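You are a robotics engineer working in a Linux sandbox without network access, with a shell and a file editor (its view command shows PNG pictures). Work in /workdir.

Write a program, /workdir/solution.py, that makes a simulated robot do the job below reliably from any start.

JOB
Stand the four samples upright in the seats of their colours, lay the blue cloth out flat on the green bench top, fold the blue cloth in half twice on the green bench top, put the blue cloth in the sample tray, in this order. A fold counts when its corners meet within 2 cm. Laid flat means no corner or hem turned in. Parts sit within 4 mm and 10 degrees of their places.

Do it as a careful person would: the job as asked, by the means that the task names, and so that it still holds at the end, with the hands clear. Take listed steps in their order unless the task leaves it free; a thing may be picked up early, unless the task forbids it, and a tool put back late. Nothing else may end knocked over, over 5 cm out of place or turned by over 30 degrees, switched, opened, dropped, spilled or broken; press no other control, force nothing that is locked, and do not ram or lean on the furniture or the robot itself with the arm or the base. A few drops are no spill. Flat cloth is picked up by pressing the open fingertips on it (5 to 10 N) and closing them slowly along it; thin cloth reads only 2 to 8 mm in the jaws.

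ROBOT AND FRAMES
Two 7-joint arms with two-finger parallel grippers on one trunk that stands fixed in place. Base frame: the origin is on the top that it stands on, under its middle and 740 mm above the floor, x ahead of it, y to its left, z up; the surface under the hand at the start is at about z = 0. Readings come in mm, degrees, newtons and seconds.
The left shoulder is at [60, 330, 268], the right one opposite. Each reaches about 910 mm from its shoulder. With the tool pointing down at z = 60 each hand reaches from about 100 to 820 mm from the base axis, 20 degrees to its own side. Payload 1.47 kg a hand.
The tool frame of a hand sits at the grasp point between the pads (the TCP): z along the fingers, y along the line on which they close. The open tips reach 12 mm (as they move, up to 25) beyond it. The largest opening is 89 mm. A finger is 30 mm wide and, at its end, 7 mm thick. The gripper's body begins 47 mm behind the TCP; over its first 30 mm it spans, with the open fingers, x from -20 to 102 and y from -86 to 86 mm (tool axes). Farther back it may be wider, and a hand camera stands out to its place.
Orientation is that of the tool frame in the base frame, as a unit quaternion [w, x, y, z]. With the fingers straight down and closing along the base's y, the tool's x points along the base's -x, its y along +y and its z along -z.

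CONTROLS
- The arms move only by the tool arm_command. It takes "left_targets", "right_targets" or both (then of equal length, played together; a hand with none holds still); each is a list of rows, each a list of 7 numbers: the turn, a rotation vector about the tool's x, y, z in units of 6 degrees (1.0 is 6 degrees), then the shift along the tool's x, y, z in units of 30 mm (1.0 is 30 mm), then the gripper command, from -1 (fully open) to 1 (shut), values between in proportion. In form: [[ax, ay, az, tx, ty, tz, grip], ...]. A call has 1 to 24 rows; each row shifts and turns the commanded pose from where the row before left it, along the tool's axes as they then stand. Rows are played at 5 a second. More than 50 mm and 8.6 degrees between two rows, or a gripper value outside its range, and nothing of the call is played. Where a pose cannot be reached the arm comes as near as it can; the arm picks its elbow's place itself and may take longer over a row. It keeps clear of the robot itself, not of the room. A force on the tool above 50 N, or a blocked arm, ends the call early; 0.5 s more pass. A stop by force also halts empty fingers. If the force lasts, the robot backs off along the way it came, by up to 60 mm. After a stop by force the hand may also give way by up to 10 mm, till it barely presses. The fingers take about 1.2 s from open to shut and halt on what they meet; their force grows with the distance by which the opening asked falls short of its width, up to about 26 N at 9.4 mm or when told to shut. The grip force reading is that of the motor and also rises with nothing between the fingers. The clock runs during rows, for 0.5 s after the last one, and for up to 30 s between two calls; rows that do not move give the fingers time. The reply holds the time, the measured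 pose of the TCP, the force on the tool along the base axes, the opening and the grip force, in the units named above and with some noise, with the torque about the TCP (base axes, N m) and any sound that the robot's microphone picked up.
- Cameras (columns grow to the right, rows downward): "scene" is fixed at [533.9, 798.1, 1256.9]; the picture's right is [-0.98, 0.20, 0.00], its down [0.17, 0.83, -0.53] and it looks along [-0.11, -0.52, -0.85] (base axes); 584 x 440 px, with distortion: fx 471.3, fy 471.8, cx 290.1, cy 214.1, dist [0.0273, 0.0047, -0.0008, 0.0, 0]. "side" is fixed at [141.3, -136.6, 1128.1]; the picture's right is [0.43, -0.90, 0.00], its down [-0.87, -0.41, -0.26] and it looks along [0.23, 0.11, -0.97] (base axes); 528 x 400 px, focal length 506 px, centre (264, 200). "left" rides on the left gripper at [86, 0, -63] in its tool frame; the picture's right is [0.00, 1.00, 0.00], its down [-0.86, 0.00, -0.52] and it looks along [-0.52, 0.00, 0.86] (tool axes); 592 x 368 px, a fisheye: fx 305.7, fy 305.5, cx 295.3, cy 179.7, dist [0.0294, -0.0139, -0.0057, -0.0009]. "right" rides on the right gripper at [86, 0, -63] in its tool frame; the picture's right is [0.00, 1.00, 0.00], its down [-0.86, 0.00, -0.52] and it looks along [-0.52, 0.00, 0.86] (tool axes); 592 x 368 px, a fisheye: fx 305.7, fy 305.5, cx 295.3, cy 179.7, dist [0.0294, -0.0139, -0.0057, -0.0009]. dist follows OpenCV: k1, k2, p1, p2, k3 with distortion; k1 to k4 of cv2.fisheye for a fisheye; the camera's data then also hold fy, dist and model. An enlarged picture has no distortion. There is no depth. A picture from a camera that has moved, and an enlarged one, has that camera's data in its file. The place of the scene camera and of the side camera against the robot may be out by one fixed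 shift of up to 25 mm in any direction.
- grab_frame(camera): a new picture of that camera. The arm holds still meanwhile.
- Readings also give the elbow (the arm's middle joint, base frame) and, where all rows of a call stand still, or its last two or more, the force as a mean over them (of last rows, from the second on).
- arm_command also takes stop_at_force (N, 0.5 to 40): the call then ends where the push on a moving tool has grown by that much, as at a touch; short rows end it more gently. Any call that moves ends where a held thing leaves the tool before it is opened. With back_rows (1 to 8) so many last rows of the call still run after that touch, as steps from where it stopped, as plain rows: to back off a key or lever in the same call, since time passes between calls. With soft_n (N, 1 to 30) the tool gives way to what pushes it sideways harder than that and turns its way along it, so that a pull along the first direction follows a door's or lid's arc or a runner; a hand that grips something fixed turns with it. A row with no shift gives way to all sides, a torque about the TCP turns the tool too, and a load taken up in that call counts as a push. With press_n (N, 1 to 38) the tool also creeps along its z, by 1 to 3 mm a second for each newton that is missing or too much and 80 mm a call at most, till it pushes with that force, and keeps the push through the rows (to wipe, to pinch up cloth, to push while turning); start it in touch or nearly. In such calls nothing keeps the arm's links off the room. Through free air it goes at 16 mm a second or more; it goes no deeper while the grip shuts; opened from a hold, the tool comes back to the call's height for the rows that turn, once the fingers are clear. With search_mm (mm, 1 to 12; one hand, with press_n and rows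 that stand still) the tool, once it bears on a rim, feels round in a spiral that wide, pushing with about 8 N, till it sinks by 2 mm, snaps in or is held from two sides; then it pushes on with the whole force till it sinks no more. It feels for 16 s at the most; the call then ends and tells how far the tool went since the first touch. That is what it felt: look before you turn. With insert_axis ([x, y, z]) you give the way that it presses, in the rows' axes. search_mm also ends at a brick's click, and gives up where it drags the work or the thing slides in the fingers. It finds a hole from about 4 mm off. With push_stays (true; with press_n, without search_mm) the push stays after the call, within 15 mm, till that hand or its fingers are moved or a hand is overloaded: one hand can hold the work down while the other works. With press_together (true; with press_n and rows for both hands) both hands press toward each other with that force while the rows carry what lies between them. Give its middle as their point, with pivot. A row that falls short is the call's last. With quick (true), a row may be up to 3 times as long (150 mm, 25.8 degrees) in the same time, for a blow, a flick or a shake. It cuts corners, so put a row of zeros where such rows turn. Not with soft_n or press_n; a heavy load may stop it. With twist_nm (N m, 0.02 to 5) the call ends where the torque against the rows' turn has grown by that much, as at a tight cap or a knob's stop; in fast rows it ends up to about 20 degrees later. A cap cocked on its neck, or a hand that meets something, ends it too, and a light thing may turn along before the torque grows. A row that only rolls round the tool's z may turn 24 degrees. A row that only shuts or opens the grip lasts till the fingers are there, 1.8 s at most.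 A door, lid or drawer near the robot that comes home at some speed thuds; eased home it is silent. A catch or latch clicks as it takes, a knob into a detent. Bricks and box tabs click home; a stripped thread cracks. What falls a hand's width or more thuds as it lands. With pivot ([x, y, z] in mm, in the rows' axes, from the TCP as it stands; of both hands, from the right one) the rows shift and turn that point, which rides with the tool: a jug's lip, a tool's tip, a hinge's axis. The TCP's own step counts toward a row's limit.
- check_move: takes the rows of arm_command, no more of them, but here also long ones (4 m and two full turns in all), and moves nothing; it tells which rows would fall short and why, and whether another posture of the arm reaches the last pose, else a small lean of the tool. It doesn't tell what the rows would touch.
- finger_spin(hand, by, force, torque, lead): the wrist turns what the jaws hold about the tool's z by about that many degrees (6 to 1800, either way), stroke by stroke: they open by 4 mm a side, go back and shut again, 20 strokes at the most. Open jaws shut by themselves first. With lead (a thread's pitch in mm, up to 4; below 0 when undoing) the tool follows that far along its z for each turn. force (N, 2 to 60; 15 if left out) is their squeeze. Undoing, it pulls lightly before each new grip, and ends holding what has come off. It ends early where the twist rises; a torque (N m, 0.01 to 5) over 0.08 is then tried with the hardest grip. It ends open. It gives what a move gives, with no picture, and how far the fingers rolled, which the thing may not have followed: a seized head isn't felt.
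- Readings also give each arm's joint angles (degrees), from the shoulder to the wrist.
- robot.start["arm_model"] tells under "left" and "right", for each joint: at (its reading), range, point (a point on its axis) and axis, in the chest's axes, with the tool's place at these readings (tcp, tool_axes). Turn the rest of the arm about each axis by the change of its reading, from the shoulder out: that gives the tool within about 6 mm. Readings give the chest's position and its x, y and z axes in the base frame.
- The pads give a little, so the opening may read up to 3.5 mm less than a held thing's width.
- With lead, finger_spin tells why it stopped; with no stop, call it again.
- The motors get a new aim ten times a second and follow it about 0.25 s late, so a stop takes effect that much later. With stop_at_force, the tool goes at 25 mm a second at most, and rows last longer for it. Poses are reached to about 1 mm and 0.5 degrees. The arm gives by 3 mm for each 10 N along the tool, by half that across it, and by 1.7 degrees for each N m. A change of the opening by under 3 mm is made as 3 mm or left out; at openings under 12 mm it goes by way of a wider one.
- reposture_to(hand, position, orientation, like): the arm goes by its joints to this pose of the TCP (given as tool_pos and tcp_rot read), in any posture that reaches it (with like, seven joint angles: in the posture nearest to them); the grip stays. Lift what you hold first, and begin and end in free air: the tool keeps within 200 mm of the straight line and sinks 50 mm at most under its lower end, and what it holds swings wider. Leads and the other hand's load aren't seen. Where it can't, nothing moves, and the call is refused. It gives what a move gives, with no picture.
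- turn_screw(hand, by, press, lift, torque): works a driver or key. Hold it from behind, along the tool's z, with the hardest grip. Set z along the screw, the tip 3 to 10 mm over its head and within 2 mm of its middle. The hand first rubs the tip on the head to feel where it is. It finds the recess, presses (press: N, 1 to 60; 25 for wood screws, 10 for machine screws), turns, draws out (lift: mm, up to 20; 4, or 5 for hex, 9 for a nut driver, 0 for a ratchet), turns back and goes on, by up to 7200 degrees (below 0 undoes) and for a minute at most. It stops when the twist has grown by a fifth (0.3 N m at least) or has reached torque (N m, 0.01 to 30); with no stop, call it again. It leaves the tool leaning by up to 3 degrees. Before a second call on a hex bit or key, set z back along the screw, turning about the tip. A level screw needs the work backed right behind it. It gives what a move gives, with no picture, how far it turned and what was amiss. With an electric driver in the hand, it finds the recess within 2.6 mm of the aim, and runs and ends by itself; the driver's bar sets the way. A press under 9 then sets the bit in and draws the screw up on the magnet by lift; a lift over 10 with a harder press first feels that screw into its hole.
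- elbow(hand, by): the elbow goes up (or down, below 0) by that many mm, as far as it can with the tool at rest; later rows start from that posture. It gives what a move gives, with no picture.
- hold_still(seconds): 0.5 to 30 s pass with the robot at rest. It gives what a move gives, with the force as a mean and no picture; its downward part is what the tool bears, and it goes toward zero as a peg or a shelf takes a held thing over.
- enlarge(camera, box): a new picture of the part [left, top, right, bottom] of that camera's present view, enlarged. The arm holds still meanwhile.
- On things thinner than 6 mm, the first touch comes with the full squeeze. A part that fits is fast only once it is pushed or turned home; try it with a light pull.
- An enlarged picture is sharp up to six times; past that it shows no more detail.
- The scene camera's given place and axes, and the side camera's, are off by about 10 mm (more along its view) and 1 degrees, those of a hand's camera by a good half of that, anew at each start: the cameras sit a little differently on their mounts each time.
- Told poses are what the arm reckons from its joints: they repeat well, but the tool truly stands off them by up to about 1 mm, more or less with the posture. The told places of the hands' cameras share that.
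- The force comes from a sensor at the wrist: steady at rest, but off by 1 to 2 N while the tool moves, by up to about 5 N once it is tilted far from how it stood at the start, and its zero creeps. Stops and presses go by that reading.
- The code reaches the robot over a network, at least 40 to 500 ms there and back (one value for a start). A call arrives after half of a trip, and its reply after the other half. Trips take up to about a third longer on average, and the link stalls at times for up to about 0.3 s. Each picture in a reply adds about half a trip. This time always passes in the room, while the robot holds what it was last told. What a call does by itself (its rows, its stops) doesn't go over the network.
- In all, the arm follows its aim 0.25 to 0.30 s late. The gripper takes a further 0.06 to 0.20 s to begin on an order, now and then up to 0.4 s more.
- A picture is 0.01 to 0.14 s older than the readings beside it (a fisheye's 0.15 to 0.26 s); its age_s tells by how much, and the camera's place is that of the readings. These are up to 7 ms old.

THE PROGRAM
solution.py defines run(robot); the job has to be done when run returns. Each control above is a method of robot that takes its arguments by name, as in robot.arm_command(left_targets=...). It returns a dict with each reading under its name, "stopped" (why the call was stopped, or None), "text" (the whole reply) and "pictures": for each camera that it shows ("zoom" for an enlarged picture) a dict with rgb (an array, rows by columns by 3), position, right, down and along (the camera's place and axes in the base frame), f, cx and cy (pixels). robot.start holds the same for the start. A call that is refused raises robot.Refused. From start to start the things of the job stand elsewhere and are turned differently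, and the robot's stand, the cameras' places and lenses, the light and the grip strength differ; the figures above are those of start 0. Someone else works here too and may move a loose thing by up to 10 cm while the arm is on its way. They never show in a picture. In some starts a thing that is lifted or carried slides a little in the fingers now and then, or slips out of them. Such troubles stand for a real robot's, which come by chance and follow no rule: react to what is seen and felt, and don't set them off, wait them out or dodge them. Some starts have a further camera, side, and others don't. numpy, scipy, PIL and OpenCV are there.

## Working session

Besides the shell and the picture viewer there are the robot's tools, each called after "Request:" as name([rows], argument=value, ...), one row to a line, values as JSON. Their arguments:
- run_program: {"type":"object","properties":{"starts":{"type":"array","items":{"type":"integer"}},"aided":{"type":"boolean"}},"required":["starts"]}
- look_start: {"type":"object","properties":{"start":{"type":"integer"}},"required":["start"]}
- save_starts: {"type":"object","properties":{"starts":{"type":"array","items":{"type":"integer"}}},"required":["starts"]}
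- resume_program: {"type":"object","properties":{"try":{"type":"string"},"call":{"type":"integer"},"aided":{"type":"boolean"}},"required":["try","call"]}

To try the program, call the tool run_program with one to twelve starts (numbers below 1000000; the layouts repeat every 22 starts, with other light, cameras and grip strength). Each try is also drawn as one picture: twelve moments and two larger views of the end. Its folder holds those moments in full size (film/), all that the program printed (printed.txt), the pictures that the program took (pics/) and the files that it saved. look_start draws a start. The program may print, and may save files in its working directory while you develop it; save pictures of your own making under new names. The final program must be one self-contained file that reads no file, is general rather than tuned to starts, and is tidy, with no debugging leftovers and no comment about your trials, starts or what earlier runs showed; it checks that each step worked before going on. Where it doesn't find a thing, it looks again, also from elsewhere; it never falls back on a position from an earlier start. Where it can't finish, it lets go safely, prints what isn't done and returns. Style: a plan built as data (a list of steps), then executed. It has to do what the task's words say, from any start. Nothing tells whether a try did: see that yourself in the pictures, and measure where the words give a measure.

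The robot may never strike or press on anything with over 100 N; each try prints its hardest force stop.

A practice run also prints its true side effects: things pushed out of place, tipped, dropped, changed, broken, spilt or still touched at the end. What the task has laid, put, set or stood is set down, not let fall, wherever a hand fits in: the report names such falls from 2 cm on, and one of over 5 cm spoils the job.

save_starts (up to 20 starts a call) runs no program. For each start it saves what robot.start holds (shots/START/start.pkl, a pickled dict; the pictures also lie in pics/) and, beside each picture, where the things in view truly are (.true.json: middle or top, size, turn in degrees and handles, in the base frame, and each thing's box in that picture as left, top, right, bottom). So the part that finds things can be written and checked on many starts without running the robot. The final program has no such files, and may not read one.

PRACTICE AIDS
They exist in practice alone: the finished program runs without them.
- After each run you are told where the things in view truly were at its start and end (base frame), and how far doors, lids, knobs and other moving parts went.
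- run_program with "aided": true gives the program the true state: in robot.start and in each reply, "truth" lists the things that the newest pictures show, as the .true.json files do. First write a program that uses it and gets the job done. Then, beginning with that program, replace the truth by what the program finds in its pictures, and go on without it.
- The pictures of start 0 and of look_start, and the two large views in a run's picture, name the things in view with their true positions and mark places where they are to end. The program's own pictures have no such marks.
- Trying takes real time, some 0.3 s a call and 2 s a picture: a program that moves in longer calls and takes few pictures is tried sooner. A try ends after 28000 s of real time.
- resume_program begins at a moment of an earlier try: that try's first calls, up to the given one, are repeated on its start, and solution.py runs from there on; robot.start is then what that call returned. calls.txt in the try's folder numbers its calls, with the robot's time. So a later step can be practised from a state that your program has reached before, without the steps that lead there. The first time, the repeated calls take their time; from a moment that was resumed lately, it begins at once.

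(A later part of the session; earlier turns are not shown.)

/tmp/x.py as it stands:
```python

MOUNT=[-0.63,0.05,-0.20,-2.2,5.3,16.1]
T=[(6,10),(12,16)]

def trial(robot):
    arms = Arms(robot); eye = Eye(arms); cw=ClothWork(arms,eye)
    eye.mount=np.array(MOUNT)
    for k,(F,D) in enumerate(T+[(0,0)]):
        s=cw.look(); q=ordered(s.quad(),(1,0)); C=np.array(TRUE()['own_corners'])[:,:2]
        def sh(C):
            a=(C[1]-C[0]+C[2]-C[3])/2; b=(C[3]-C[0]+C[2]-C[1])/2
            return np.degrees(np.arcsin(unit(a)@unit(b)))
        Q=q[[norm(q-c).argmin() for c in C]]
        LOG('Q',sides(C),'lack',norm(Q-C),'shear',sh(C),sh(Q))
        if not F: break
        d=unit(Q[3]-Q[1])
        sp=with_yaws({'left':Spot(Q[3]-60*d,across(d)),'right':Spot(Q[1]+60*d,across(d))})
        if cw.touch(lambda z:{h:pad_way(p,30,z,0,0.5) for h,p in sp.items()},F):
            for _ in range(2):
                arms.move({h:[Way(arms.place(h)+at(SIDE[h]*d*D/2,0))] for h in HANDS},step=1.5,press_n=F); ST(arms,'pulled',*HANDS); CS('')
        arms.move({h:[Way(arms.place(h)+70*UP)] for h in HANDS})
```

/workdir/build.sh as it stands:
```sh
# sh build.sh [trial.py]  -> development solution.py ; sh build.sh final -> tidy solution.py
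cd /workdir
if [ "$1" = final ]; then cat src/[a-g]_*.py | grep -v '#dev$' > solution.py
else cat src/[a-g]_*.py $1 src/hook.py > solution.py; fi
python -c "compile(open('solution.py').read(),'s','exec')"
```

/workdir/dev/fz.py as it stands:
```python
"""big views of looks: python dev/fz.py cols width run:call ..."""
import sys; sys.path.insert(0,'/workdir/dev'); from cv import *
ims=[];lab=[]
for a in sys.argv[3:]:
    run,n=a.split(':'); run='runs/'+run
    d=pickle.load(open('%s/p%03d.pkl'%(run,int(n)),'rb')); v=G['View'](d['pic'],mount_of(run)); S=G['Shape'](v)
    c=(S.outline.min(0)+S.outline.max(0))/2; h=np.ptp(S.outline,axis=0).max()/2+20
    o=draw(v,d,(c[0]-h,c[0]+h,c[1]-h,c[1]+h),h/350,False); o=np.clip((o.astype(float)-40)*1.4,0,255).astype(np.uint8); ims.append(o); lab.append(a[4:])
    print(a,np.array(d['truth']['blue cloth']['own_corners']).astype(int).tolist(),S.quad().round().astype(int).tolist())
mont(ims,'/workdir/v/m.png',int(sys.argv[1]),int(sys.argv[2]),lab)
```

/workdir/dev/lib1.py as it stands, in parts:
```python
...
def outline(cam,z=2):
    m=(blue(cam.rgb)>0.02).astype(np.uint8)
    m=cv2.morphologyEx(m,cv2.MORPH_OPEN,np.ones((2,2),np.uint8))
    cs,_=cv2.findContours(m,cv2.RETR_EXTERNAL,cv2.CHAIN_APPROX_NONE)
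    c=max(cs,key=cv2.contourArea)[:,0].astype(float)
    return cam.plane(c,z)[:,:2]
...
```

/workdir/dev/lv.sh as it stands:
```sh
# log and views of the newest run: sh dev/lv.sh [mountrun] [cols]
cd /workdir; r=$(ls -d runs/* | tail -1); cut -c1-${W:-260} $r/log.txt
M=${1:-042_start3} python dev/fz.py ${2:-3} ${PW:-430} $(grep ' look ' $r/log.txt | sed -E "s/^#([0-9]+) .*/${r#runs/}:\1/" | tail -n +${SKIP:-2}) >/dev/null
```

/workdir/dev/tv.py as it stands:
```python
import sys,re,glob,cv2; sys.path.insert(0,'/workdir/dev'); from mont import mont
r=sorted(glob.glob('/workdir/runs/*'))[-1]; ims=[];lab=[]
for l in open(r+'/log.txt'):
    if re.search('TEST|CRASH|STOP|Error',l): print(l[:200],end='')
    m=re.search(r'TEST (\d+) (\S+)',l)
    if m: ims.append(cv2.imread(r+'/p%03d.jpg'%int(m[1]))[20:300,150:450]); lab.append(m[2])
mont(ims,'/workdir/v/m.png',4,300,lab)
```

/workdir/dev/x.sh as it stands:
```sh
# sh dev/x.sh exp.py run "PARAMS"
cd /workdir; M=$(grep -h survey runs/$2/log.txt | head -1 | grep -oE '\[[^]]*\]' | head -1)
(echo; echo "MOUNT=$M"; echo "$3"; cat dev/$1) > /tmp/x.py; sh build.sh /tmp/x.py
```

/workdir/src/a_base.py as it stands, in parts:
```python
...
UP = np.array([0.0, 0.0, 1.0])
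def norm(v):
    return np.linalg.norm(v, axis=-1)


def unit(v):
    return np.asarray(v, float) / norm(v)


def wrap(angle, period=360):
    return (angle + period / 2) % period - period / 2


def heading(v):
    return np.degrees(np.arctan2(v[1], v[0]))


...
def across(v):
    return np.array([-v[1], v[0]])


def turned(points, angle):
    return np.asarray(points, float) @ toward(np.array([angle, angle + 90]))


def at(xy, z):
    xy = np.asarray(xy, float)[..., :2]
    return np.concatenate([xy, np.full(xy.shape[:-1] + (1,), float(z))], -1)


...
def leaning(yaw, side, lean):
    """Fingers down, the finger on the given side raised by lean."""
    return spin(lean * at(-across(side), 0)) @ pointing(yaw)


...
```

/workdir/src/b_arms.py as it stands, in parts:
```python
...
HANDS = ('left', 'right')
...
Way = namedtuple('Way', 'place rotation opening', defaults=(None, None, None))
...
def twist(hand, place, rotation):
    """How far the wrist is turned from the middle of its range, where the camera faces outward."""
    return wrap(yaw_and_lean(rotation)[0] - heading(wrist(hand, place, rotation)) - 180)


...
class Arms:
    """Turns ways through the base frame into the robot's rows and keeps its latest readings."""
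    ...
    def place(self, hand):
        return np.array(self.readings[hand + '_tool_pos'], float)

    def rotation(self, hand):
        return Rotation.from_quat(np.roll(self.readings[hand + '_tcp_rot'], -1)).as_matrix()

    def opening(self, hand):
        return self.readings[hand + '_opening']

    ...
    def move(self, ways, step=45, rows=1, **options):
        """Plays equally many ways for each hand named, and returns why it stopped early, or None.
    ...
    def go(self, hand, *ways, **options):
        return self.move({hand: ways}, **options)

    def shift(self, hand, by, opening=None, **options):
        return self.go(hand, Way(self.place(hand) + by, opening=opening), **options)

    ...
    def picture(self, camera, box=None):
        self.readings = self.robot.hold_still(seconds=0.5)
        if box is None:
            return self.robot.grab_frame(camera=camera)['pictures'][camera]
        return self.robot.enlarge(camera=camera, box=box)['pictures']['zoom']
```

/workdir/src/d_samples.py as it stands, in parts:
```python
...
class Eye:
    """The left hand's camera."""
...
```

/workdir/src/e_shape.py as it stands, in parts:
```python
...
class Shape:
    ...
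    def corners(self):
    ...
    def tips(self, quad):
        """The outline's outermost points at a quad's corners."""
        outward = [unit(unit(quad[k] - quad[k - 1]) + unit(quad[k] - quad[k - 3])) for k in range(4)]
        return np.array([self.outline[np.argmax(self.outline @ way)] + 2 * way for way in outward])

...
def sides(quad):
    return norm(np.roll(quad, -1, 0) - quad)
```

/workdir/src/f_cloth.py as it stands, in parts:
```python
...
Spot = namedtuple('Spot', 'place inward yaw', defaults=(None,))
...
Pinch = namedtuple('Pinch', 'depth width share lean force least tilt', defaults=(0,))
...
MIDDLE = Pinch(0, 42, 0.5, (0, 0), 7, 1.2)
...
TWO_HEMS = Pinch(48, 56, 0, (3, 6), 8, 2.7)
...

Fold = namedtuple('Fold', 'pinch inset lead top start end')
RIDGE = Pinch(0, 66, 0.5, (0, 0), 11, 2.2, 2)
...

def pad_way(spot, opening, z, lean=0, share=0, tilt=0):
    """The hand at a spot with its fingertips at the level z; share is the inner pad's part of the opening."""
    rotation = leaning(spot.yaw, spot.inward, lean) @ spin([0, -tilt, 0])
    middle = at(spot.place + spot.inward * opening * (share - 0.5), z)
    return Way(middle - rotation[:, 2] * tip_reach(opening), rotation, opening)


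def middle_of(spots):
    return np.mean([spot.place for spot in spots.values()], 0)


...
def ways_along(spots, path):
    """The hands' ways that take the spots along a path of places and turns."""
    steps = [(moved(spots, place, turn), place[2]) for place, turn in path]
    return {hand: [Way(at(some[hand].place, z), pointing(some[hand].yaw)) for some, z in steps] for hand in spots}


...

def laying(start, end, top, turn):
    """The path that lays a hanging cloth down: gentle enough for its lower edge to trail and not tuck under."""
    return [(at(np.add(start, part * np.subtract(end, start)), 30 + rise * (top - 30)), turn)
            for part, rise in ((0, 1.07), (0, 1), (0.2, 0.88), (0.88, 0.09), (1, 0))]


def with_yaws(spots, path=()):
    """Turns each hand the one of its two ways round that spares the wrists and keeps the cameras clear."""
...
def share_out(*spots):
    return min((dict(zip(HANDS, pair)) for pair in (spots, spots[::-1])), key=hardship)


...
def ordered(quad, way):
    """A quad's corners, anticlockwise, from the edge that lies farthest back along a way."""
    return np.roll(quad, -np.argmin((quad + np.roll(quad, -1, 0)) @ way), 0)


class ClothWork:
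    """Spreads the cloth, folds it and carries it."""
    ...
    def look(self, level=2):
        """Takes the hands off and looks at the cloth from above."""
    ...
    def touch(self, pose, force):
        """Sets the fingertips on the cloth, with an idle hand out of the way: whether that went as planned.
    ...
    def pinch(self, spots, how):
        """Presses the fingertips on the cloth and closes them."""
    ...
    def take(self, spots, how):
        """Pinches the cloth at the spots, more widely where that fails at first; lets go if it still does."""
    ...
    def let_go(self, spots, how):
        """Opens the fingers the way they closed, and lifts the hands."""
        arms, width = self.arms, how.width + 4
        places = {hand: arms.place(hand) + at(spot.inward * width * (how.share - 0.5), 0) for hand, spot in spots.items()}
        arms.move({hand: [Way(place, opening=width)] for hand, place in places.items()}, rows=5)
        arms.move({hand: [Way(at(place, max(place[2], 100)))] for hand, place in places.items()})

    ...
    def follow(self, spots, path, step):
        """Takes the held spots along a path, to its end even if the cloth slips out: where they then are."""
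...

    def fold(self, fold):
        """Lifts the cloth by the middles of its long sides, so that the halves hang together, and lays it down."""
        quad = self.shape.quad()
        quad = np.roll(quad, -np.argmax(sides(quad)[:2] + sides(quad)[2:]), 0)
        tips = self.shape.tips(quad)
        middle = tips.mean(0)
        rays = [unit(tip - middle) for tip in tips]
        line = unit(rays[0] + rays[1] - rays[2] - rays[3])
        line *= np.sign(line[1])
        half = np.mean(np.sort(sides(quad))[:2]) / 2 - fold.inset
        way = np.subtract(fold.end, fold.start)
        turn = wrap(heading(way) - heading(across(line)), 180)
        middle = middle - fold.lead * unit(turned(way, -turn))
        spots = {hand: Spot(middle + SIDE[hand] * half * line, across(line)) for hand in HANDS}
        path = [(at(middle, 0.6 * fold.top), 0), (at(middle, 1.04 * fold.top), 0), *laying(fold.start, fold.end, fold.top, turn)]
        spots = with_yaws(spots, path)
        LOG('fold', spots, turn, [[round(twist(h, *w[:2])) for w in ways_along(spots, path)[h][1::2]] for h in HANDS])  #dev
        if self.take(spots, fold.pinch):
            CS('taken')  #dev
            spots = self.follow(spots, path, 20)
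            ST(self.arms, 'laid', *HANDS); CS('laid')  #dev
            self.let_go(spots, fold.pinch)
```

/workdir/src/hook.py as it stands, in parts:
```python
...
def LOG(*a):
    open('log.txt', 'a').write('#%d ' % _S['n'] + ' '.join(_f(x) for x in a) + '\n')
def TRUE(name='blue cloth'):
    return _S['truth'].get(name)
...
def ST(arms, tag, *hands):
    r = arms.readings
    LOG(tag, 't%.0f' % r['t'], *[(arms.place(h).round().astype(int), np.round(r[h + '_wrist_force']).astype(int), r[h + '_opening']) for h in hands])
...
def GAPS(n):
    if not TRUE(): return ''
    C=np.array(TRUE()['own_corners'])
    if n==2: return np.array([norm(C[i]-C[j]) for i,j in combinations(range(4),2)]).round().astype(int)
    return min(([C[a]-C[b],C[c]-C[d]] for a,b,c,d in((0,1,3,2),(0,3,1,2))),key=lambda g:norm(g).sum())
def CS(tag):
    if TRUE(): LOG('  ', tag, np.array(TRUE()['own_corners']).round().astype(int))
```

Request:
resume_program(try="042_start3", call=96, aided=true)

```text
start 3: the program ran to its end; ended at 262 s after 29 calls; force stops 0; side effects: none; picture: runs/058_start3/film.png
truly, at the start (base frame, mm): green handle middle [58.0, 554.0, 30.0], turned -161.0 degrees; red runner middle [31.0, 646.0, 20.0], turned -161.0 degrees; brass ferrule middle [114.0, 680.0, 27.0], turned -161.0 degrees; black end cap middle [141.0, 589.0, 16.0], turned -161.0 degrees; blue cloth middle [171.0, -41.0, 23.0], its own corners [[192.0, -47.0, 9.0], [187.0, -146.0, 29.0], [211.0, -95.0, 53.0], [71.0, 73.0, 2.0]], 23% lying open; green bench top top [295.0, 245.0, 0.0], turned -90.0 degrees; sample tray top [95.0, 599.0, 4.0], turned -161.0 degrees; sample tray middle [85.0, 627.0, 14.0], turned -161.0 degrees
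truly, at the end (base frame, mm): green handle middle [58.0, 554.0, 30.0], turned -161.0 degrees; red runner middle [31.0, 646.0, 20.0], turned -161.0 degrees; brass ferrule middle [114.0, 680.0, 27.0], turned -161.0 degrees; black end cap middle [141.0, 589.0, 16.0], turned -161.0 degrees; blue cloth middle [409.0, -8.0, 1.0], its own corners [[229.0, 148.0, 1.0], [207.0, -158.0, 1.0], [587.0, -167.0, 1.0], [610.0, 143.0, 1.0]], 93% lying open; green bench top top [295.0, 245.0, 0.0], turned -90.0 degrees; sample tray top [95.0, 599.0, 4.0], turned -161.0 degrees
```

```bash
cd /workdir && PW=320 sh dev/lv.sh 042_start3 4
```

```text
#5 look 1.01 (((208,150,1),(209,-156,1),(589,-172,1),(593,136,1)),0.97,13.0)
#5 Q [306,380,308,385] lack [5.2,2.2,7.9,4.4] shear 1.97 1.67
#9 pulled t225 ([554,102,26],[-2,-1,6],29.5) ([254,-123,26],[1,1,6],30.1)
#9     [[211,153,1],[207,-157,1],[592,-174,1],[602,135,1]]
#10 pulled t226 ([557,105,26],[-1,-1,7],29.5) ([251,-126,26],[1,1,6],30.1)
#10     [[213,155,1],[203,-160,1],[595,-175,1],[606,138,1]]
#17 look 1.04 (((212,153,1),(204,-160,1),(595,-175,1),(604,138,1)),1.00,7.0)
#17 Q [313,391,313,392] lack [4.4,3.2,0.65,3.5] shear 0.64 -0.56
#21 pulled t249 ([566,104,26],[-3,-2,12],26.8) ([248,-126,26],[2,2,13],29.2)
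#21     [[220,154,1],[204,-160,1],[592,-174,1],[611,139,1]]
#22 pulled t250 ([572,109,26],[-3,-2,12],26.8) ([242,-131,26],[3,2,11],28.8)
#22     [[228,150,1],[197,-164,1],[585,-170,1],[617,143,1]]
#23   short 9 left [572,109,96.3,216] [-5,30,32,106,-20,50,73]
#23   short 9 right [242,-131,96.1,217] [24,-30,29,168,21,42,-4]
#29 look 0.96 (((229,148,1),(207,-158,1),(587,-167,1),(610,143,1)),0.93,8.0)
#29 Q [307,380,311,381] lack [7.6,10.3,6.5,9.0] shear -3.1 -4.1
#29 END real 64
```

```bash
cd /workdir && python - <<'E'
s=open('src/f_cloth.py').read()
i=s.index('    def fold(self')
s=s[:i]+'''    def square_up(self, quad):
        """Presses on the cloth at both ends of its shorter diagonal, and draws that out."""
        diagonals = quad[:2] - quad[2:]
        short = np.argmin(norm(diagonals))
        way, lack = unit(diagonals[short]), np.ptp(norm(diagonals))
        spots = with_yaws(share_out(Spot(quad[short] - 60 * way, across(way)), Spot(quad[short + 2] + 60 * way, -across(way))))
        arms = self.arms
        if self.touch(lambda z: {hand: pad_way(spot, 30, z, share=0.5) for hand, spot in spots.items()}, 6):
            arms.move({hand: [Way(arms.place(hand) - at(across(spot.inward), 0) * min(3 + lack / 3, 14))]
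                       for hand, spot in spots.items()}, step=1.5, press_n=6)
        arms.move({hand: [Way(at(arms.place(hand), 100))] for hand in HANDS})

    def fold(self, pinch, ends, start, end):
        """Lifts the cloth by the ends of its middle line, so that the halves hang together, and lays it down."""
        line, way = unit(ends[0] - ends[1]), np.subtract(end, start)
        turn = wrap(heading(way) - heading(across(line)), 180)
        trailing = -unit(turned(way, -turn))
        spots = share_out(Spot(ends[0] - 14 * line, trailing), Spot(ends[1] + 14 * line, trailing))
        top = np.ptp(self.shape.outline @ trailing) / 2 - pinch.width / 2 + 34
        middle = middle_of(spots)
        path = [(at(middle, 0.6 * top), 0), (at(middle, 1.04 * top), 0), *laying(start, end, top, turn, 32)]
        spots = with_yaws(spots, path)
        LOG('fold', spots, turn, top, [[round(twist(h, *w[:2])) for w in ways_along(spots, path)[h][1::2]] for h in HANDS])  #dev
        if self.take(spots, pinch):
            CS('taken')  #dev
            spots = self.follow(spots, path, 20)
            ST(self.arms, 'laid', *HANDS); CS('laid')  #dev
            self.let_go(spots, pinch._replace(width=32, share=0))
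        self.tail = -unit(way)

    def fold_first(self):
        """Folds across the length; the hem that was held last comes on top, where it lies out best."""
        quad = ordered(self.shape.quad(), (1, 0))
        ends = (quad[0] + quad[3]) / 2, (quad[1] + quad[2]) / 2
        self.fold(MIDDLE, ends, *(((320, -225), (473, -43)) if self.tail[0] > 0 else ((480, -25), (327, -207))))

    def fold_second(self):
        """Folds square to the open edge, half way between its corners."""
        quad = ordered(self.shape.quad(), -self.tail)
        first, second = self.shape.tips(quad)[:2]
        inward, middle = across(unit(second - first)), (first + second) / 2
        depths = (np.array([quad[0] + quad[1], quad[2] + quad[3]]) / 2 - middle) @ inward
        self.fold(BOTH_LAYERS, middle + np.outer(depths, inward), (330, -20), (520, -20))
'''
i=s.index("Fold = namedtuple"); j=s.index("def pad_way")
s=s[:i].rstrip()+"\nBOTH_LAYERS = Pinch(0, 66, 0.5, (0, 0), 11, 2.2, 2)\n\n\n"+s[j:]
s=s.replace("def laying(start, end, top, turn):","def laying(start, end, top, turn, low=30):").replace("30 + rise * (top - 30)), turn)","low + rise * (top - low)), turn)")
open('src/f_cloth.py','w').write(s)
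E
cat > dev/e29.py <<'E'

def trial(robot):
    arms = Arms(robot); eye = Eye(arms); cw=ClothWork(arms,eye)
    eye.mount=np.array(MOUNT); cw.tail=np.array(TAIL)
    cw.look()
    for n,f in ((1,cw.fold_first),(2,cw.fold_second)):
        if n in DO:
            f(); s=cw.look(); q=s.quad(); LOG('FOLD',sides(q),q,GAPS(n))
            if n==1 and not 0.47<s.spread<0.57: break
E
sh dev/x.sh e29.py 042_start3 "TAIL=(1,0);DO=(1,2)"
```

```text
(no output)
```

Request:
resume_program(try="058_start3", call=113, aided=true)

```text
start 3: the program ran to its end; ended at 317 s after 37 calls; force stops 0; side effects: none; picture: runs/059_start3/film.png
truly, at the start (base frame, mm): green handle middle [58.0, 554.0, 30.0], turned -161.0 degrees; red runner middle [31.0, 646.0, 20.0], turned -161.0 degrees; brass ferrule middle [114.0, 680.0, 27.0], turned -161.0 degrees; black end cap middle [141.0, 589.0, 16.0], turned -161.0 degrees; blue cloth middle [171.0, -41.0, 23.0], its own corners [[192.0, -47.0, 9.0], [187.0, -146.0, 29.0], [211.0, -95.0, 53.0], [71.0, 73.0, 2.0]], 23% lying open; green bench top top [295.0, 245.0, 0.0], turned -90.0 degrees; sample tray top [95.0, 599.0, 4.0], turned -161.0 degrees; sample tray middle [85.0, 627.0, 14.0], turned -161.0 degrees
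truly, at the end (base frame, mm): green handle middle [58.0, 554.0, 30.0], turned -161.0 degrees; red runner middle [31.0, 646.0, 20.0], turned -161.0 degrees; brass ferrule middle [114.0, 680.0, 27.0], turned -161.0 degrees; black end cap middle [141.0, 589.0, 16.0], turned -161.0 degrees; blue cloth middle [458.0, -6.0, 7.0], its own corners [[377.0, -98.0, 1.0], [403.0, -107.0, 13.0], [388.0, -79.0, 1.0], [355.0, -58.0, 4.0]], 28% lying open; green bench top top [295.0, 245.0, 0.0], turned -90.0 degrees; sample tray top [95.0, 599.0, 4.0], turned -161.0 degrees
```

```bash
cd /workdir && sh dev/lv.sh 042_start3 2
```

```text
#5 look 1.04 (((212,153,1),(204,-160,1),(595,-175,1),(604,138,1)),1.00,7.0)
#5 fold {left:([411,132],[-1.00,0.04],87.5) right:([399,-155],[-1.00,0.04],268)} 52.4 211 ((-63,32,7),(60,138,121))
#10 pinched t256 ([411,132,26],[0,-1,6],2.0) ([398,-154,26],[-1,0,6],2.0)
#10    taken [[232,154,1],[224,-160,1],[575,-176,1],[585,138,1]]
#12 laid t266 ([363,50,30],[0,0,0],2.0) ([583,-135,32],[0,0,-1],2.0)
#12    laid [[235,-79,7],[478,-279,1],[482,-279,1],[243,-76,6]]
#21 look 0.52 (((235,-80,7),(479,-279,1),(482,-279,1),(243,-77,6)),0.51,14.0)
#21 FOLD [316,198,317,194] [[237,-79.4],[478,-284],[605,-133],[361,70.0]] ([-8.0,-3.0,1.00],[-3.0,0.00,0.00])
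#21 fold {left:([472,-40.2],[-0.78,0.63],231) right:([367,-171],[-0.78,0.63],51.2)} 38.8 163 ((93,135,121),(-156,-130,-117))
#26 pinched t294 ([473,-40,26],[-1,0,11],3.2) ([367,-172,27],[0,1,10],12.1)
#26    taken [[258,-94,7],[457,-258,1],[461,-260,1],[265,-91,6]]
#28 laid t302 ([520,65,32],[0,0,0],3.2) ([520,-104,32],[0,0,-1],12.1)
#28    laid [[376,-98,1],[402,-108,13],[387,-79,1],[354,-59,3]]
#37 look 0.28 (((377,-98,1),(403,-107,13),(388,-79,1),(355,-58,4)),0.28,23.0)
#37 FOLD [201,198,146,202] [[340,-93.4],[539,-123],[552,75.5],[408,96.9]] [30,22,46,34,69,39]
#37 END real 178
```

View /workdir/v/m.png

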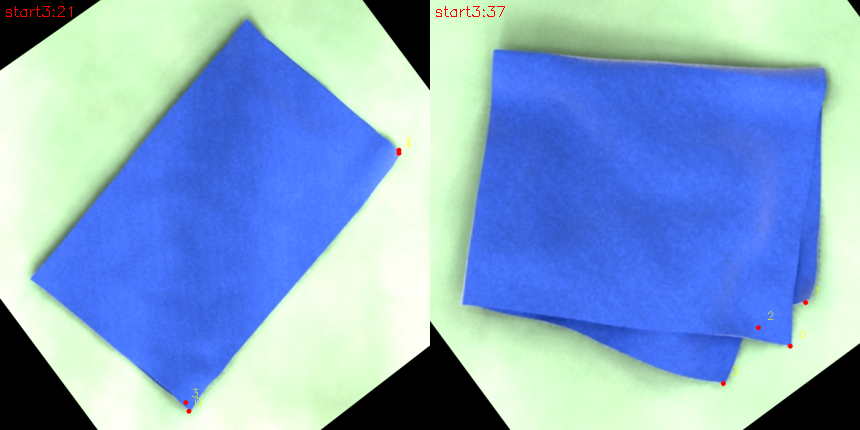

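```bash
cd /workdir && cat > dev/e34.py <<'E'

def trial(robot):
    arms = Arms(robot); eye = Eye(arms); cw=ClothWork(arms,eye)
    eye.mount=np.array(MOUNT); cw.tail=np.array(TAIL)
    s=cw.look()
    quad = ordered(s.quad(), -cw.tail)
    first, second = s.tips(quad)[:2]
    inward, middle = across(unit(second - first)), (first + second) / 2
    start,end=(330,-20),(520,-20); way=np.subtract(end,start)
    turn = wrap(heading(way) - heading(across(inward)), 180); trailing = -unit(turned(way, -turn))
    middle=middle+LEAD*trailing
    if D:
        spots={'left':Spot(middle+D*inward,trailing)}; top=157-33+34; c=middle_of(spots); how=BOTH_LAYERS._replace(tilt=0)
        path = [(at(c, 0.6 * top), 0), (at(c, 1.04 * top), 0), *laying(start, end, top, turn, 32)]
        spots = with_yaws(spots, path)
        if cw.take(spots,how):
            CS('taken'); cw.follow(spots,path[:2],20); CS('hang'); arms.picture('left')
            spots=cw.follow(spots,path[2:],20); ST(arms,'laid','left'); CS('laid'); cw.let_go(spots,how._replace(width=32,share=0))
    else:
        depths = (np.array([quad[0] + quad[1], quad[2] + quad[3]]) / 2 - middle) @ inward
        cw.fold(BOTH_LAYERS, middle + np.outer(depths, inward), start, end)
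    s=cw.look(); q=s.quad(); LOG('FOLD',sides(q),q,GAPS(2))
E
sh dev/x.sh e34.py 042_start3 "TAIL=(-0.64,-0.77);LEAD=7.5;D=0"
```

```text
(no output)
```

Request:
resume_program(try="059_start3", call=134, aided=true)

```text
start 3: the program ran to its end; ended at 322 s after 21 calls; force stops 0; side effects: none; picture: runs/060_start3/film.png
truly, at the start (base frame, mm): green handle middle [58.0, 554.0, 30.0], turned -161.0 degrees; red runner middle [31.0, 646.0, 20.0], turned -161.0 degrees; brass ferrule middle [114.0, 680.0, 27.0], turned -161.0 degrees; black end cap middle [141.0, 589.0, 16.0], turned -161.0 degrees; blue cloth middle [171.0, -41.0, 23.0], its own corners [[192.0, -47.0, 9.0], [187.0, -146.0, 29.0], [211.0, -95.0, 53.0], [71.0, 73.0, 2.0]], 23% lying open; green bench top top [295.0, 245.0, 0.0], turned -90.0 degrees; sample tray top [95.0, 599.0, 4.0], turned -161.0 degrees; sample tray middle [85.0, 627.0, 14.0], turned -161.0 degrees
truly, at the end (base frame, mm): green handle middle [58.0, 554.0, 30.0], turned -161.0 degrees; red runner middle [31.0, 646.0, 20.0], turned -161.0 degrees; brass ferrule middle [114.0, 680.0, 27.0], turned -161.0 degrees; black end cap middle [141.0, 589.0, 16.0], turned -161.0 degrees; blue cloth middle [464.0, -24.0, 6.0], its own corners [[414.0, -133.0, 17.0], [403.0, -104.0, 13.0], [416.0, -103.0, 1.0], [406.0, -118.0, 26.0]], 25% lying open; green bench top top [295.0, 245.0, 0.0], turned -90.0 degrees; sample tray top [95.0, 599.0, 4.0], turned -161.0 degrees
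```

```bash
cd /workdir && sh dev/x.sh e34.py 042_start3 "TAIL=(-0.64,-0.77);LEAD=7.5;D=85"
```

```text
(no output)
```

Request:
resume_program(try="059_start3", call=134, aided=true)

```text
start 3: the program ran to its end; ended at 319 s after 22 calls; force stops 0; side effects: none; picture: runs/061_start3/film.png
truly, at the start (base frame, mm): green handle middle [58.0, 554.0, 30.0], turned -161.0 degrees; red runner middle [31.0, 646.0, 20.0], turned -161.0 degrees; brass ferrule middle [114.0, 680.0, 27.0], turned -161.0 degrees; black end cap middle [141.0, 589.0, 16.0], turned -161.0 degrees; blue cloth middle [171.0, -41.0, 23.0], its own corners [[192.0, -47.0, 9.0], [187.0, -146.0, 29.0], [211.0, -95.0, 53.0], [71.0, 73.0, 2.0]], 23% lying open; green bench top top [295.0, 245.0, 0.0], turned -90.0 degrees; sample tray top [95.0, 599.0, 4.0], turned -161.0 degrees; sample tray middle [85.0, 627.0, 14.0], turned -161.0 degrees
truly, at the end (base frame, mm): green handle middle [58.0, 554.0, 30.0], turned -161.0 degrees; red runner middle [31.0, 646.0, 20.0], turned -161.0 degrees; brass ferrule middle [114.0, 680.0, 27.0], turned -161.0 degrees; black end cap middle [141.0, 589.0, 16.0], turned -161.0 degrees; blue cloth middle [434.0, -37.0, 10.0], its own corners [[394.0, -93.0, 1.0], [380.0, -72.0, 3.0], [481.0, -180.0, 1.0], [263.0, -49.0, 12.0]], 35% lying open; green bench top top [295.0, 245.0, 0.0], turned -90.0 degrees; sample tray top [95.0, 599.0, 4.0], turned -161.0 degrees
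```

```bash
cd /workdir && cat > dev/lv2.sh <<'E'
# logs and last views of the newest N runs
cd /workdir; A=""; for r in $(ls -d runs/* | tail -$1); do echo "== $r"; cut -c1-${W:-220} $r/log.txt | grep -vE 'END real' | tail -n +${T:-3}; A="$A $(grep ' look ' $r/log.txt | sed -E "s/^#([0-9]+) .*/${r#runs/}:\1/" | tail -${L:-1})"; done
M=${M:-042_start3} python dev/fz.py ${C:-4} ${PW:-320} $A >/dev/null
E
sh dev/lv2.sh 2
```

```text
== runs/060_start3
#10 pinched t300 ([466,-36,27],[-2,0,12],12.4) ([360,-167,27],[0,0,11],12.1)
#10    taken [[254,-94,6],[460,-260,1],[467,-265,1],[260,-91,6]]
#12 laid t307 ([520,65,32],[0,-1,0],12.1) ([520,-104,34],[-1,0,2],4.9)
#12    laid [[414,-133,17],[403,-104,14],[416,-103,1],[407,-119,26]]
#21 look 0.26 (((414,-133,17),(403,-104,13),(416,-103,1),(406,-118,26)),0.25,26.0)
#21 FOLD [210,140,199,167] [[374,74.3],[406,-133],[546,-121],[541,77.6]] [31,34,19,18,19,31]
== runs/061_start3
#11    taken [[255,-99,8],[456,-261,1],[465,-266,1],[259,-91,7]]
#12    hang [[339,-139,3],[398,-201,2],[468,-264,1],[261,-90,12]]
#15 laid t309 ([520,-20,32],[0,0,0],11.5)
#15    laid [[388,-90,1],[374,-72,6],[481,-180,1],[259,-56,12]]
#22 look 0.36 (((394,-93,1),(380,-72,3),(481,-180,1),(263,-49,12)),0.35,39.0)
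#22 FOLD [257,200,230,195] [[253,-56.1],[476,-185],[566,-6.8],[365,104]] [25,123,139,148,120,255]
```

View /workdir/v/m.png

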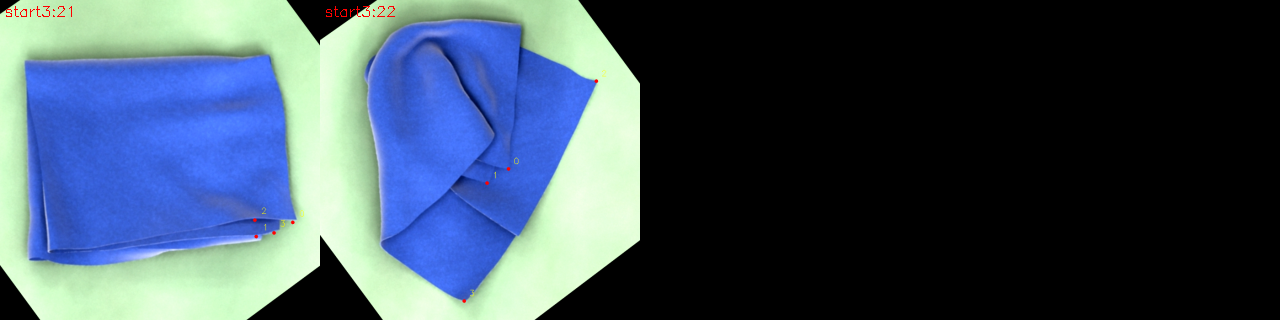

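```bash
cd /workdir && cat > dev/e35.py <<'E'
ARC = ((0.1, 0.25), (0.3, 0.7), (0.5, 0.97), (0.62, 0.94), (0.74, 0.84), (0.85, 0.66), (0.94, 0.4), (0.985, 0.18))
def trial(robot):
    arms = Arms(robot); eye = Eye(arms); cw=ClothWork(arms,eye)
    eye.mount=np.array(MOUNT); cw.tail=np.array(TAIL)
    s=cw.look()
    q = ordered(s.quad(), -cw.tail)     # q0,q1 open edge; q1,q2 side at the right
    inw=unit(q[0]-q[1]); side=unit(q[2]-q[1]); how=TWO_HEMS._replace(**HOW)
    a=q[1]+D*side; b=q[0]+D*unit(q[3]-q[0])
    spot=Spot(a+how.depth*inw,inw); end=b-SHORT*inw; R=norm(end-spot.place)/2
    path=[(at(spot.place+p*(end-spot.place),26+r*R),0) for p,r in ARC]+[(at(end,H),0)]
    spots=with_yaws({'right':spot},path)
    def REL(tag):
        C=np.array(TRUE()['own_corners']); LOG(tag,np.c_[(C[:,:2]-q[0])@np.array([inw,side]).T,C[:,2]].round().astype(int))
    if cw.take(spots,how):
        spots=cw.follow(spots,path,20); ST(arms,'landed','right'); REL('landed'); arms.picture('right')
        if LEAN:
            arms.go('right',Way(at(end,H-25)-25*leaning(spots['right'].yaw,inw,-LEAN)[:,2],leaning(spots['right'].yaw,inw,-LEAN)),step=10); REL('leaned')
        p=arms.place('right'); y=arms.rotation('right')[:,1]; y=y*np.sign(y[:2]@inw)
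        arms.go('right',Way(p+y*OPEN/2*SGN,opening=OPEN),rows=6); REL('opened'); arms.picture('right')
        if SWEEP: arms.shift('right',at(inw*SWEEP,RISE),step=5); REL('swept'); arms.picture('right')
        arms.shift('right',70*UP,step=15); REL('lifted')
    s=cw.look(); q=s.quad(); LOG('FOLD',sides(q),q,GAPS(2))
E
sh dev/x.sh e35.py 042_start3 "TAIL=(-0.64,-0.77);D=90;HOW={};SHORT=48;H=37;LEAN=0;OPEN=50;SGN=1;SWEEP=0;RISE=0"
```

```text
(no output)
```

Request:
resume_program(try="059_start3", call=134, aided=true)

```text
start 3: the program ran to its end; ended at 318 s after 23 calls; force stops 0; side effects: none; picture: runs/062_start3/film.png
truly, at the start (base frame, mm): green handle middle [58.0, 554.0, 30.0], turned -161.0 degrees; red runner middle [31.0, 646.0, 20.0], turned -161.0 degrees; brass ferrule middle [114.0, 680.0, 27.0], turned -161.0 degrees; black end cap middle [141.0, 589.0, 16.0], turned -161.0 degrees; blue cloth middle [171.0, -41.0, 23.0], its own corners [[192.0, -47.0, 9.0], [187.0, -146.0, 29.0], [211.0, -95.0, 53.0], [71.0, 73.0, 2.0]], 23% lying open; green bench top top [295.0, 245.0, 0.0], turned -90.0 degrees; sample tray top [95.0, 599.0, 4.0], turned -161.0 degrees; sample tray middle [85.0, 627.0, 14.0], turned -161.0 degrees
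truly, at the end (base frame, mm): green handle middle [58.0, 554.0, 30.0], turned -161.0 degrees; red runner middle [31.0, 646.0, 20.0], turned -161.0 degrees; brass ferrule middle [114.0, 680.0, 27.0], turned -161.0 degrees; black end cap middle [141.0, 589.0, 16.0], turned -161.0 degrees; blue cloth middle [356.0, -56.0, 4.0], its own corners [[236.0, -81.0, 2.0], [242.0, -74.0, 14.0], [246.0, -79.0, 16.0], [243.0, -78.0, 1.0]], 26% lying open; green bench top top [295.0, 245.0, 0.0], turned -90.0 degrees; sample tray top [95.0, 599.0, 4.0], turned -161.0 degrees
```

```bash
cd /workdir && sh dev/x.sh e35.py 042_start3 "TAIL=(-0.64,-0.77);D=90;HOW={};SHORT=52;H=37;LEAN=35;OPEN=30;SGN=-1;SWEEP=50;RISE=4"
```

```text
(no output)
```

Request:
resume_program(try="059_start3", call=134, aided=true)

```text
start 3: the program ran to its end; ended at 335 s after 34 calls; force stops 0; side effects: none; picture: runs/063_start3/film.png
truly, at the start (base frame, mm): green handle middle [58.0, 554.0, 30.0], turned -161.0 degrees; red runner middle [31.0, 646.0, 20.0], turned -161.0 degrees; brass ferrule middle [114.0, 680.0, 27.0], turned -161.0 degrees; black end cap middle [141.0, 589.0, 16.0], turned -161.0 degrees; blue cloth middle [171.0, -41.0, 23.0], its own corners [[192.0, -47.0, 9.0], [187.0, -146.0, 29.0], [211.0, -95.0, 53.0], [71.0, 73.0, 2.0]], 23% lying open; green bench top top [295.0, 245.0, 0.0], turned -90.0 degrees; sample tray top [95.0, 599.0, 4.0], turned -161.0 degrees; sample tray middle [85.0, 627.0, 14.0], turned -161.0 degrees
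truly, at the end (base frame, mm): green handle middle [58.0, 554.0, 30.0], turned -161.0 degrees; red runner middle [31.0, 646.0, 20.0], turned -161.0 degrees; brass ferrule middle [114.0, 680.0, 27.0], turned -161.0 degrees; black end cap middle [141.0, 589.0, 16.0], turned -161.0 degrees; blue cloth middle [381.0, -83.0, 6.0], its own corners [[235.0, -80.0, 7.0], [357.0, -102.0, 3.0], [493.0, -230.0, 1.0], [243.0, -76.0, 6.0]], 36% lying open; green bench top top [295.0, 245.0, 0.0], turned -90.0 degrees; sample tray top [95.0, 599.0, 4.0], turned -161.0 degrees
```

```bash
cd /workdir && T=2 PW=400 sh dev/lv2.sh 2
```

```text
== runs/062_start3
#10 pinched t297 ([502,-185,25],[2,-2,7],4.0)
#11 landed t302 ([328,-40,34],[-1,1,2],4.0)
#11 landed [[0,1,5],[-70,13,17],[-72,16,5],[-4,7,5]]
#14 opened [[0,-2,2],[0,8,14],[-10,8,23],[-3,5,1]]
#17 lifted [[0,-2,2],[0,8,14],[-6,6,16],[-3,5,1]]
#23 look 0.26 (((236,-81,2),(242,-74,14),(246,-79,16),(243,-78,1)),0.26,22.0)
#23 FOLD [156,200,156,192] [[239,-80.5],[356,-183],[484,-28.4],[361,67.6]] [15,17,8,7,14,15]
== runs/063_start3
#10 pinched t297 ([503,-185,26],[2,-1,7],2.3)
#17 pinched t308 ([499,-182,26],[3,-4,8],10.4)
#18 landed t313 ([329,-43,34],[0,0,0],10.4)
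#18 landed [[1,-2,7],[-106,57,10],[-291,50,1],[-2,7,6]]
#21 leaned [[1,-2,7],[-102,58,3],[-291,50,1],[-2,7,6]]
#22 opened [[1,-2,7],[-105,60,3],[-292,50,1],[-2,7,6]]
#25 swept [[1,-2,7],[-106,60,3],[-292,50,1],[-2,7,6]]
#28 lifted [[1,-2,7],[-106,60,3],[-292,50,1],[-2,7,6]]
#34 look 0.37 (((235,-80,7),(357,-102,3),(493,-230,1),(243,-76,6)),0.36,38.0)
#34 FOLD [275,192,261,196] [[237,-80.1],[449,-254],[562,-98.1],[362,70.0]] [124,298,9,187,117,294]
```

View /workdir/v/m.png

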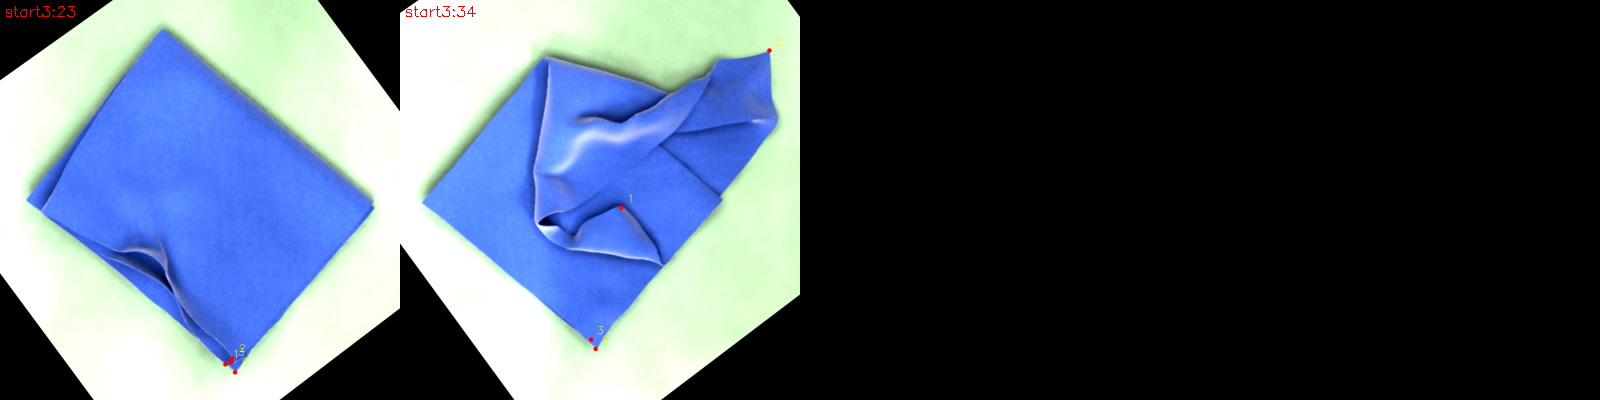

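```bash
cd /workdir && cat > dev/e36.py <<'E'

def trial(robot):
    arms = Arms(robot); eye = Eye(arms); cw=ClothWork(arms,eye)
    eye.mount=np.array(MOUNT)
    for k,(d,w,lean,F) in enumerate(TESTS):
        e,pos=[(1,90),(3,100),(0,90),(0,220),(1,60),(3,135),(0,155),(1,120),(3,70)][k]
        s=cw.look(); q=ordered(s.quad(),WAY); a,b=q[e],q[(e+1)%4]; inw=across(unit(b-a))
        P=a+pos*unit(b-a); n=s.outline[norm(s.outline-P).argmin()]; P=P+inw*((n-P)@inw)
        hand='left' if e==3 else 'right'
        sp=with_yaws({hand:Spot(P+d*inw,inw)}); how=Pinch(d,w,0,lean,F,1)
        cw.pinch(sp,how); o=arms.opening(hand)
        arms.shift(hand,at(inw*5,45),step=12); o2=arms.opening(hand); arms.picture(hand); n=_S['n']; arms.shift(hand,at(-inw*5,-42),step=12)
        LOG('TEST',n,(d,w,lean,F),o,o2)
        cw.let_go(sp,how)
    cw.look()
E
sed -i 's/mont(ims,.\/workdir\/v\/m.png.,4,300,lab)/mont(ims,"\/workdir\/v\/m.png",5,240,lab)/' dev/tv.py
sh dev/x.sh e36.py 042_start3 "WAY=(0.64,0.77);TESTS=[(62,70,(3,8),9),(32,40,(4,9),9),(62,70,(3,8),9),(32,40,(4,9),9),(62,70,(2.5,6),9),(32,40,(5,12),9),(62,70,(4,10),9),(62,70,(3,8),6),(32,40,(4,9),6)]"
```

```text
(no output)
```

Request:
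resume_program(try="059_start3", call=134, aided=true)

```text
start 3: the program ran to its end; ended at 517 s after 150 calls; force stops 1, the hardest at 50 N; side effects: none; picture: runs/064_start3/film.png
truly, at the start (base frame, mm): green handle middle [58.0, 554.0, 30.0], turned -161.0 degrees; red runner middle [31.0, 646.0, 20.0], turned -161.0 degrees; brass ferrule middle [114.0, 680.0, 27.0], turned -161.0 degrees; black end cap middle [141.0, 589.0, 16.0], turned -161.0 degrees; blue cloth middle [171.0, -41.0, 23.0], its own corners [[192.0, -47.0, 9.0], [187.0, -146.0, 29.0], [211.0, -95.0, 53.0], [71.0, 73.0, 2.0]], 23% lying open; green bench top top [295.0, 245.0, 0.0], turned -90.0 degrees; sample tray top [95.0, 599.0, 4.0], turned -161.0 degrees; sample tray middle [85.0, 627.0, 14.0], turned -161.0 degrees
truly, at the end (base frame, mm): green handle middle [58.0, 554.0, 30.0], turned -161.0 degrees; red runner middle [31.0, 646.0, 20.0], turned -161.0 degrees; brass ferrule middle [114.0, 680.0, 27.0], turned -161.0 degrees; black end cap middle [141.0, 589.0, 16.0], turned -161.0 degrees; blue cloth middle [365.0, -150.0, 5.0], its own corners [[193.0, -159.0, 8.0], [450.0, -299.0, 2.0], [450.0, -302.0, 1.0], [192.0, -145.0, 10.0]], 45% lying open; green bench top top [295.0, 245.0, 0.0], turned -90.0 degrees; sample tray top [95.0, 599.0, 4.0], turned -161.0 degrees
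```

```bash
cd /workdir && python dev/tv.py
```

```text
#14 TEST 13 (62,70,(3,8),9) 3.6 3.6
#30 TEST 29 (32,40,(4,9),9) 5.6 2.0
#41   STOPPED stopped in row 4 (right hand): the force on the tool passed its limit at 50 N (the readings are from after the stop); the commanded pose is now the measured one
#46 TEST 45 (62,70,(3,8),9) 10.4 9.5
#63 TEST 62 (32,40,(4,9),9) 2.0 2.0
#74   STOPPED stopped in row 6 (right hand): the held thing left the tool; the commanded pose is now the measured one
#79 TEST 78 (62,70,(2.5,6),9) 2.9 2.9
#95 TEST 94 (32,40,(5,12),9) 2.0 2.0
#111 TEST 110 (62,70,(4,10),9) 3.2 3.2
#127 TEST 126 (62,70,(3,8),6) 3.6 3.6
#143 TEST 142 (32,40,(4,9),6) 2.3 2.3
```

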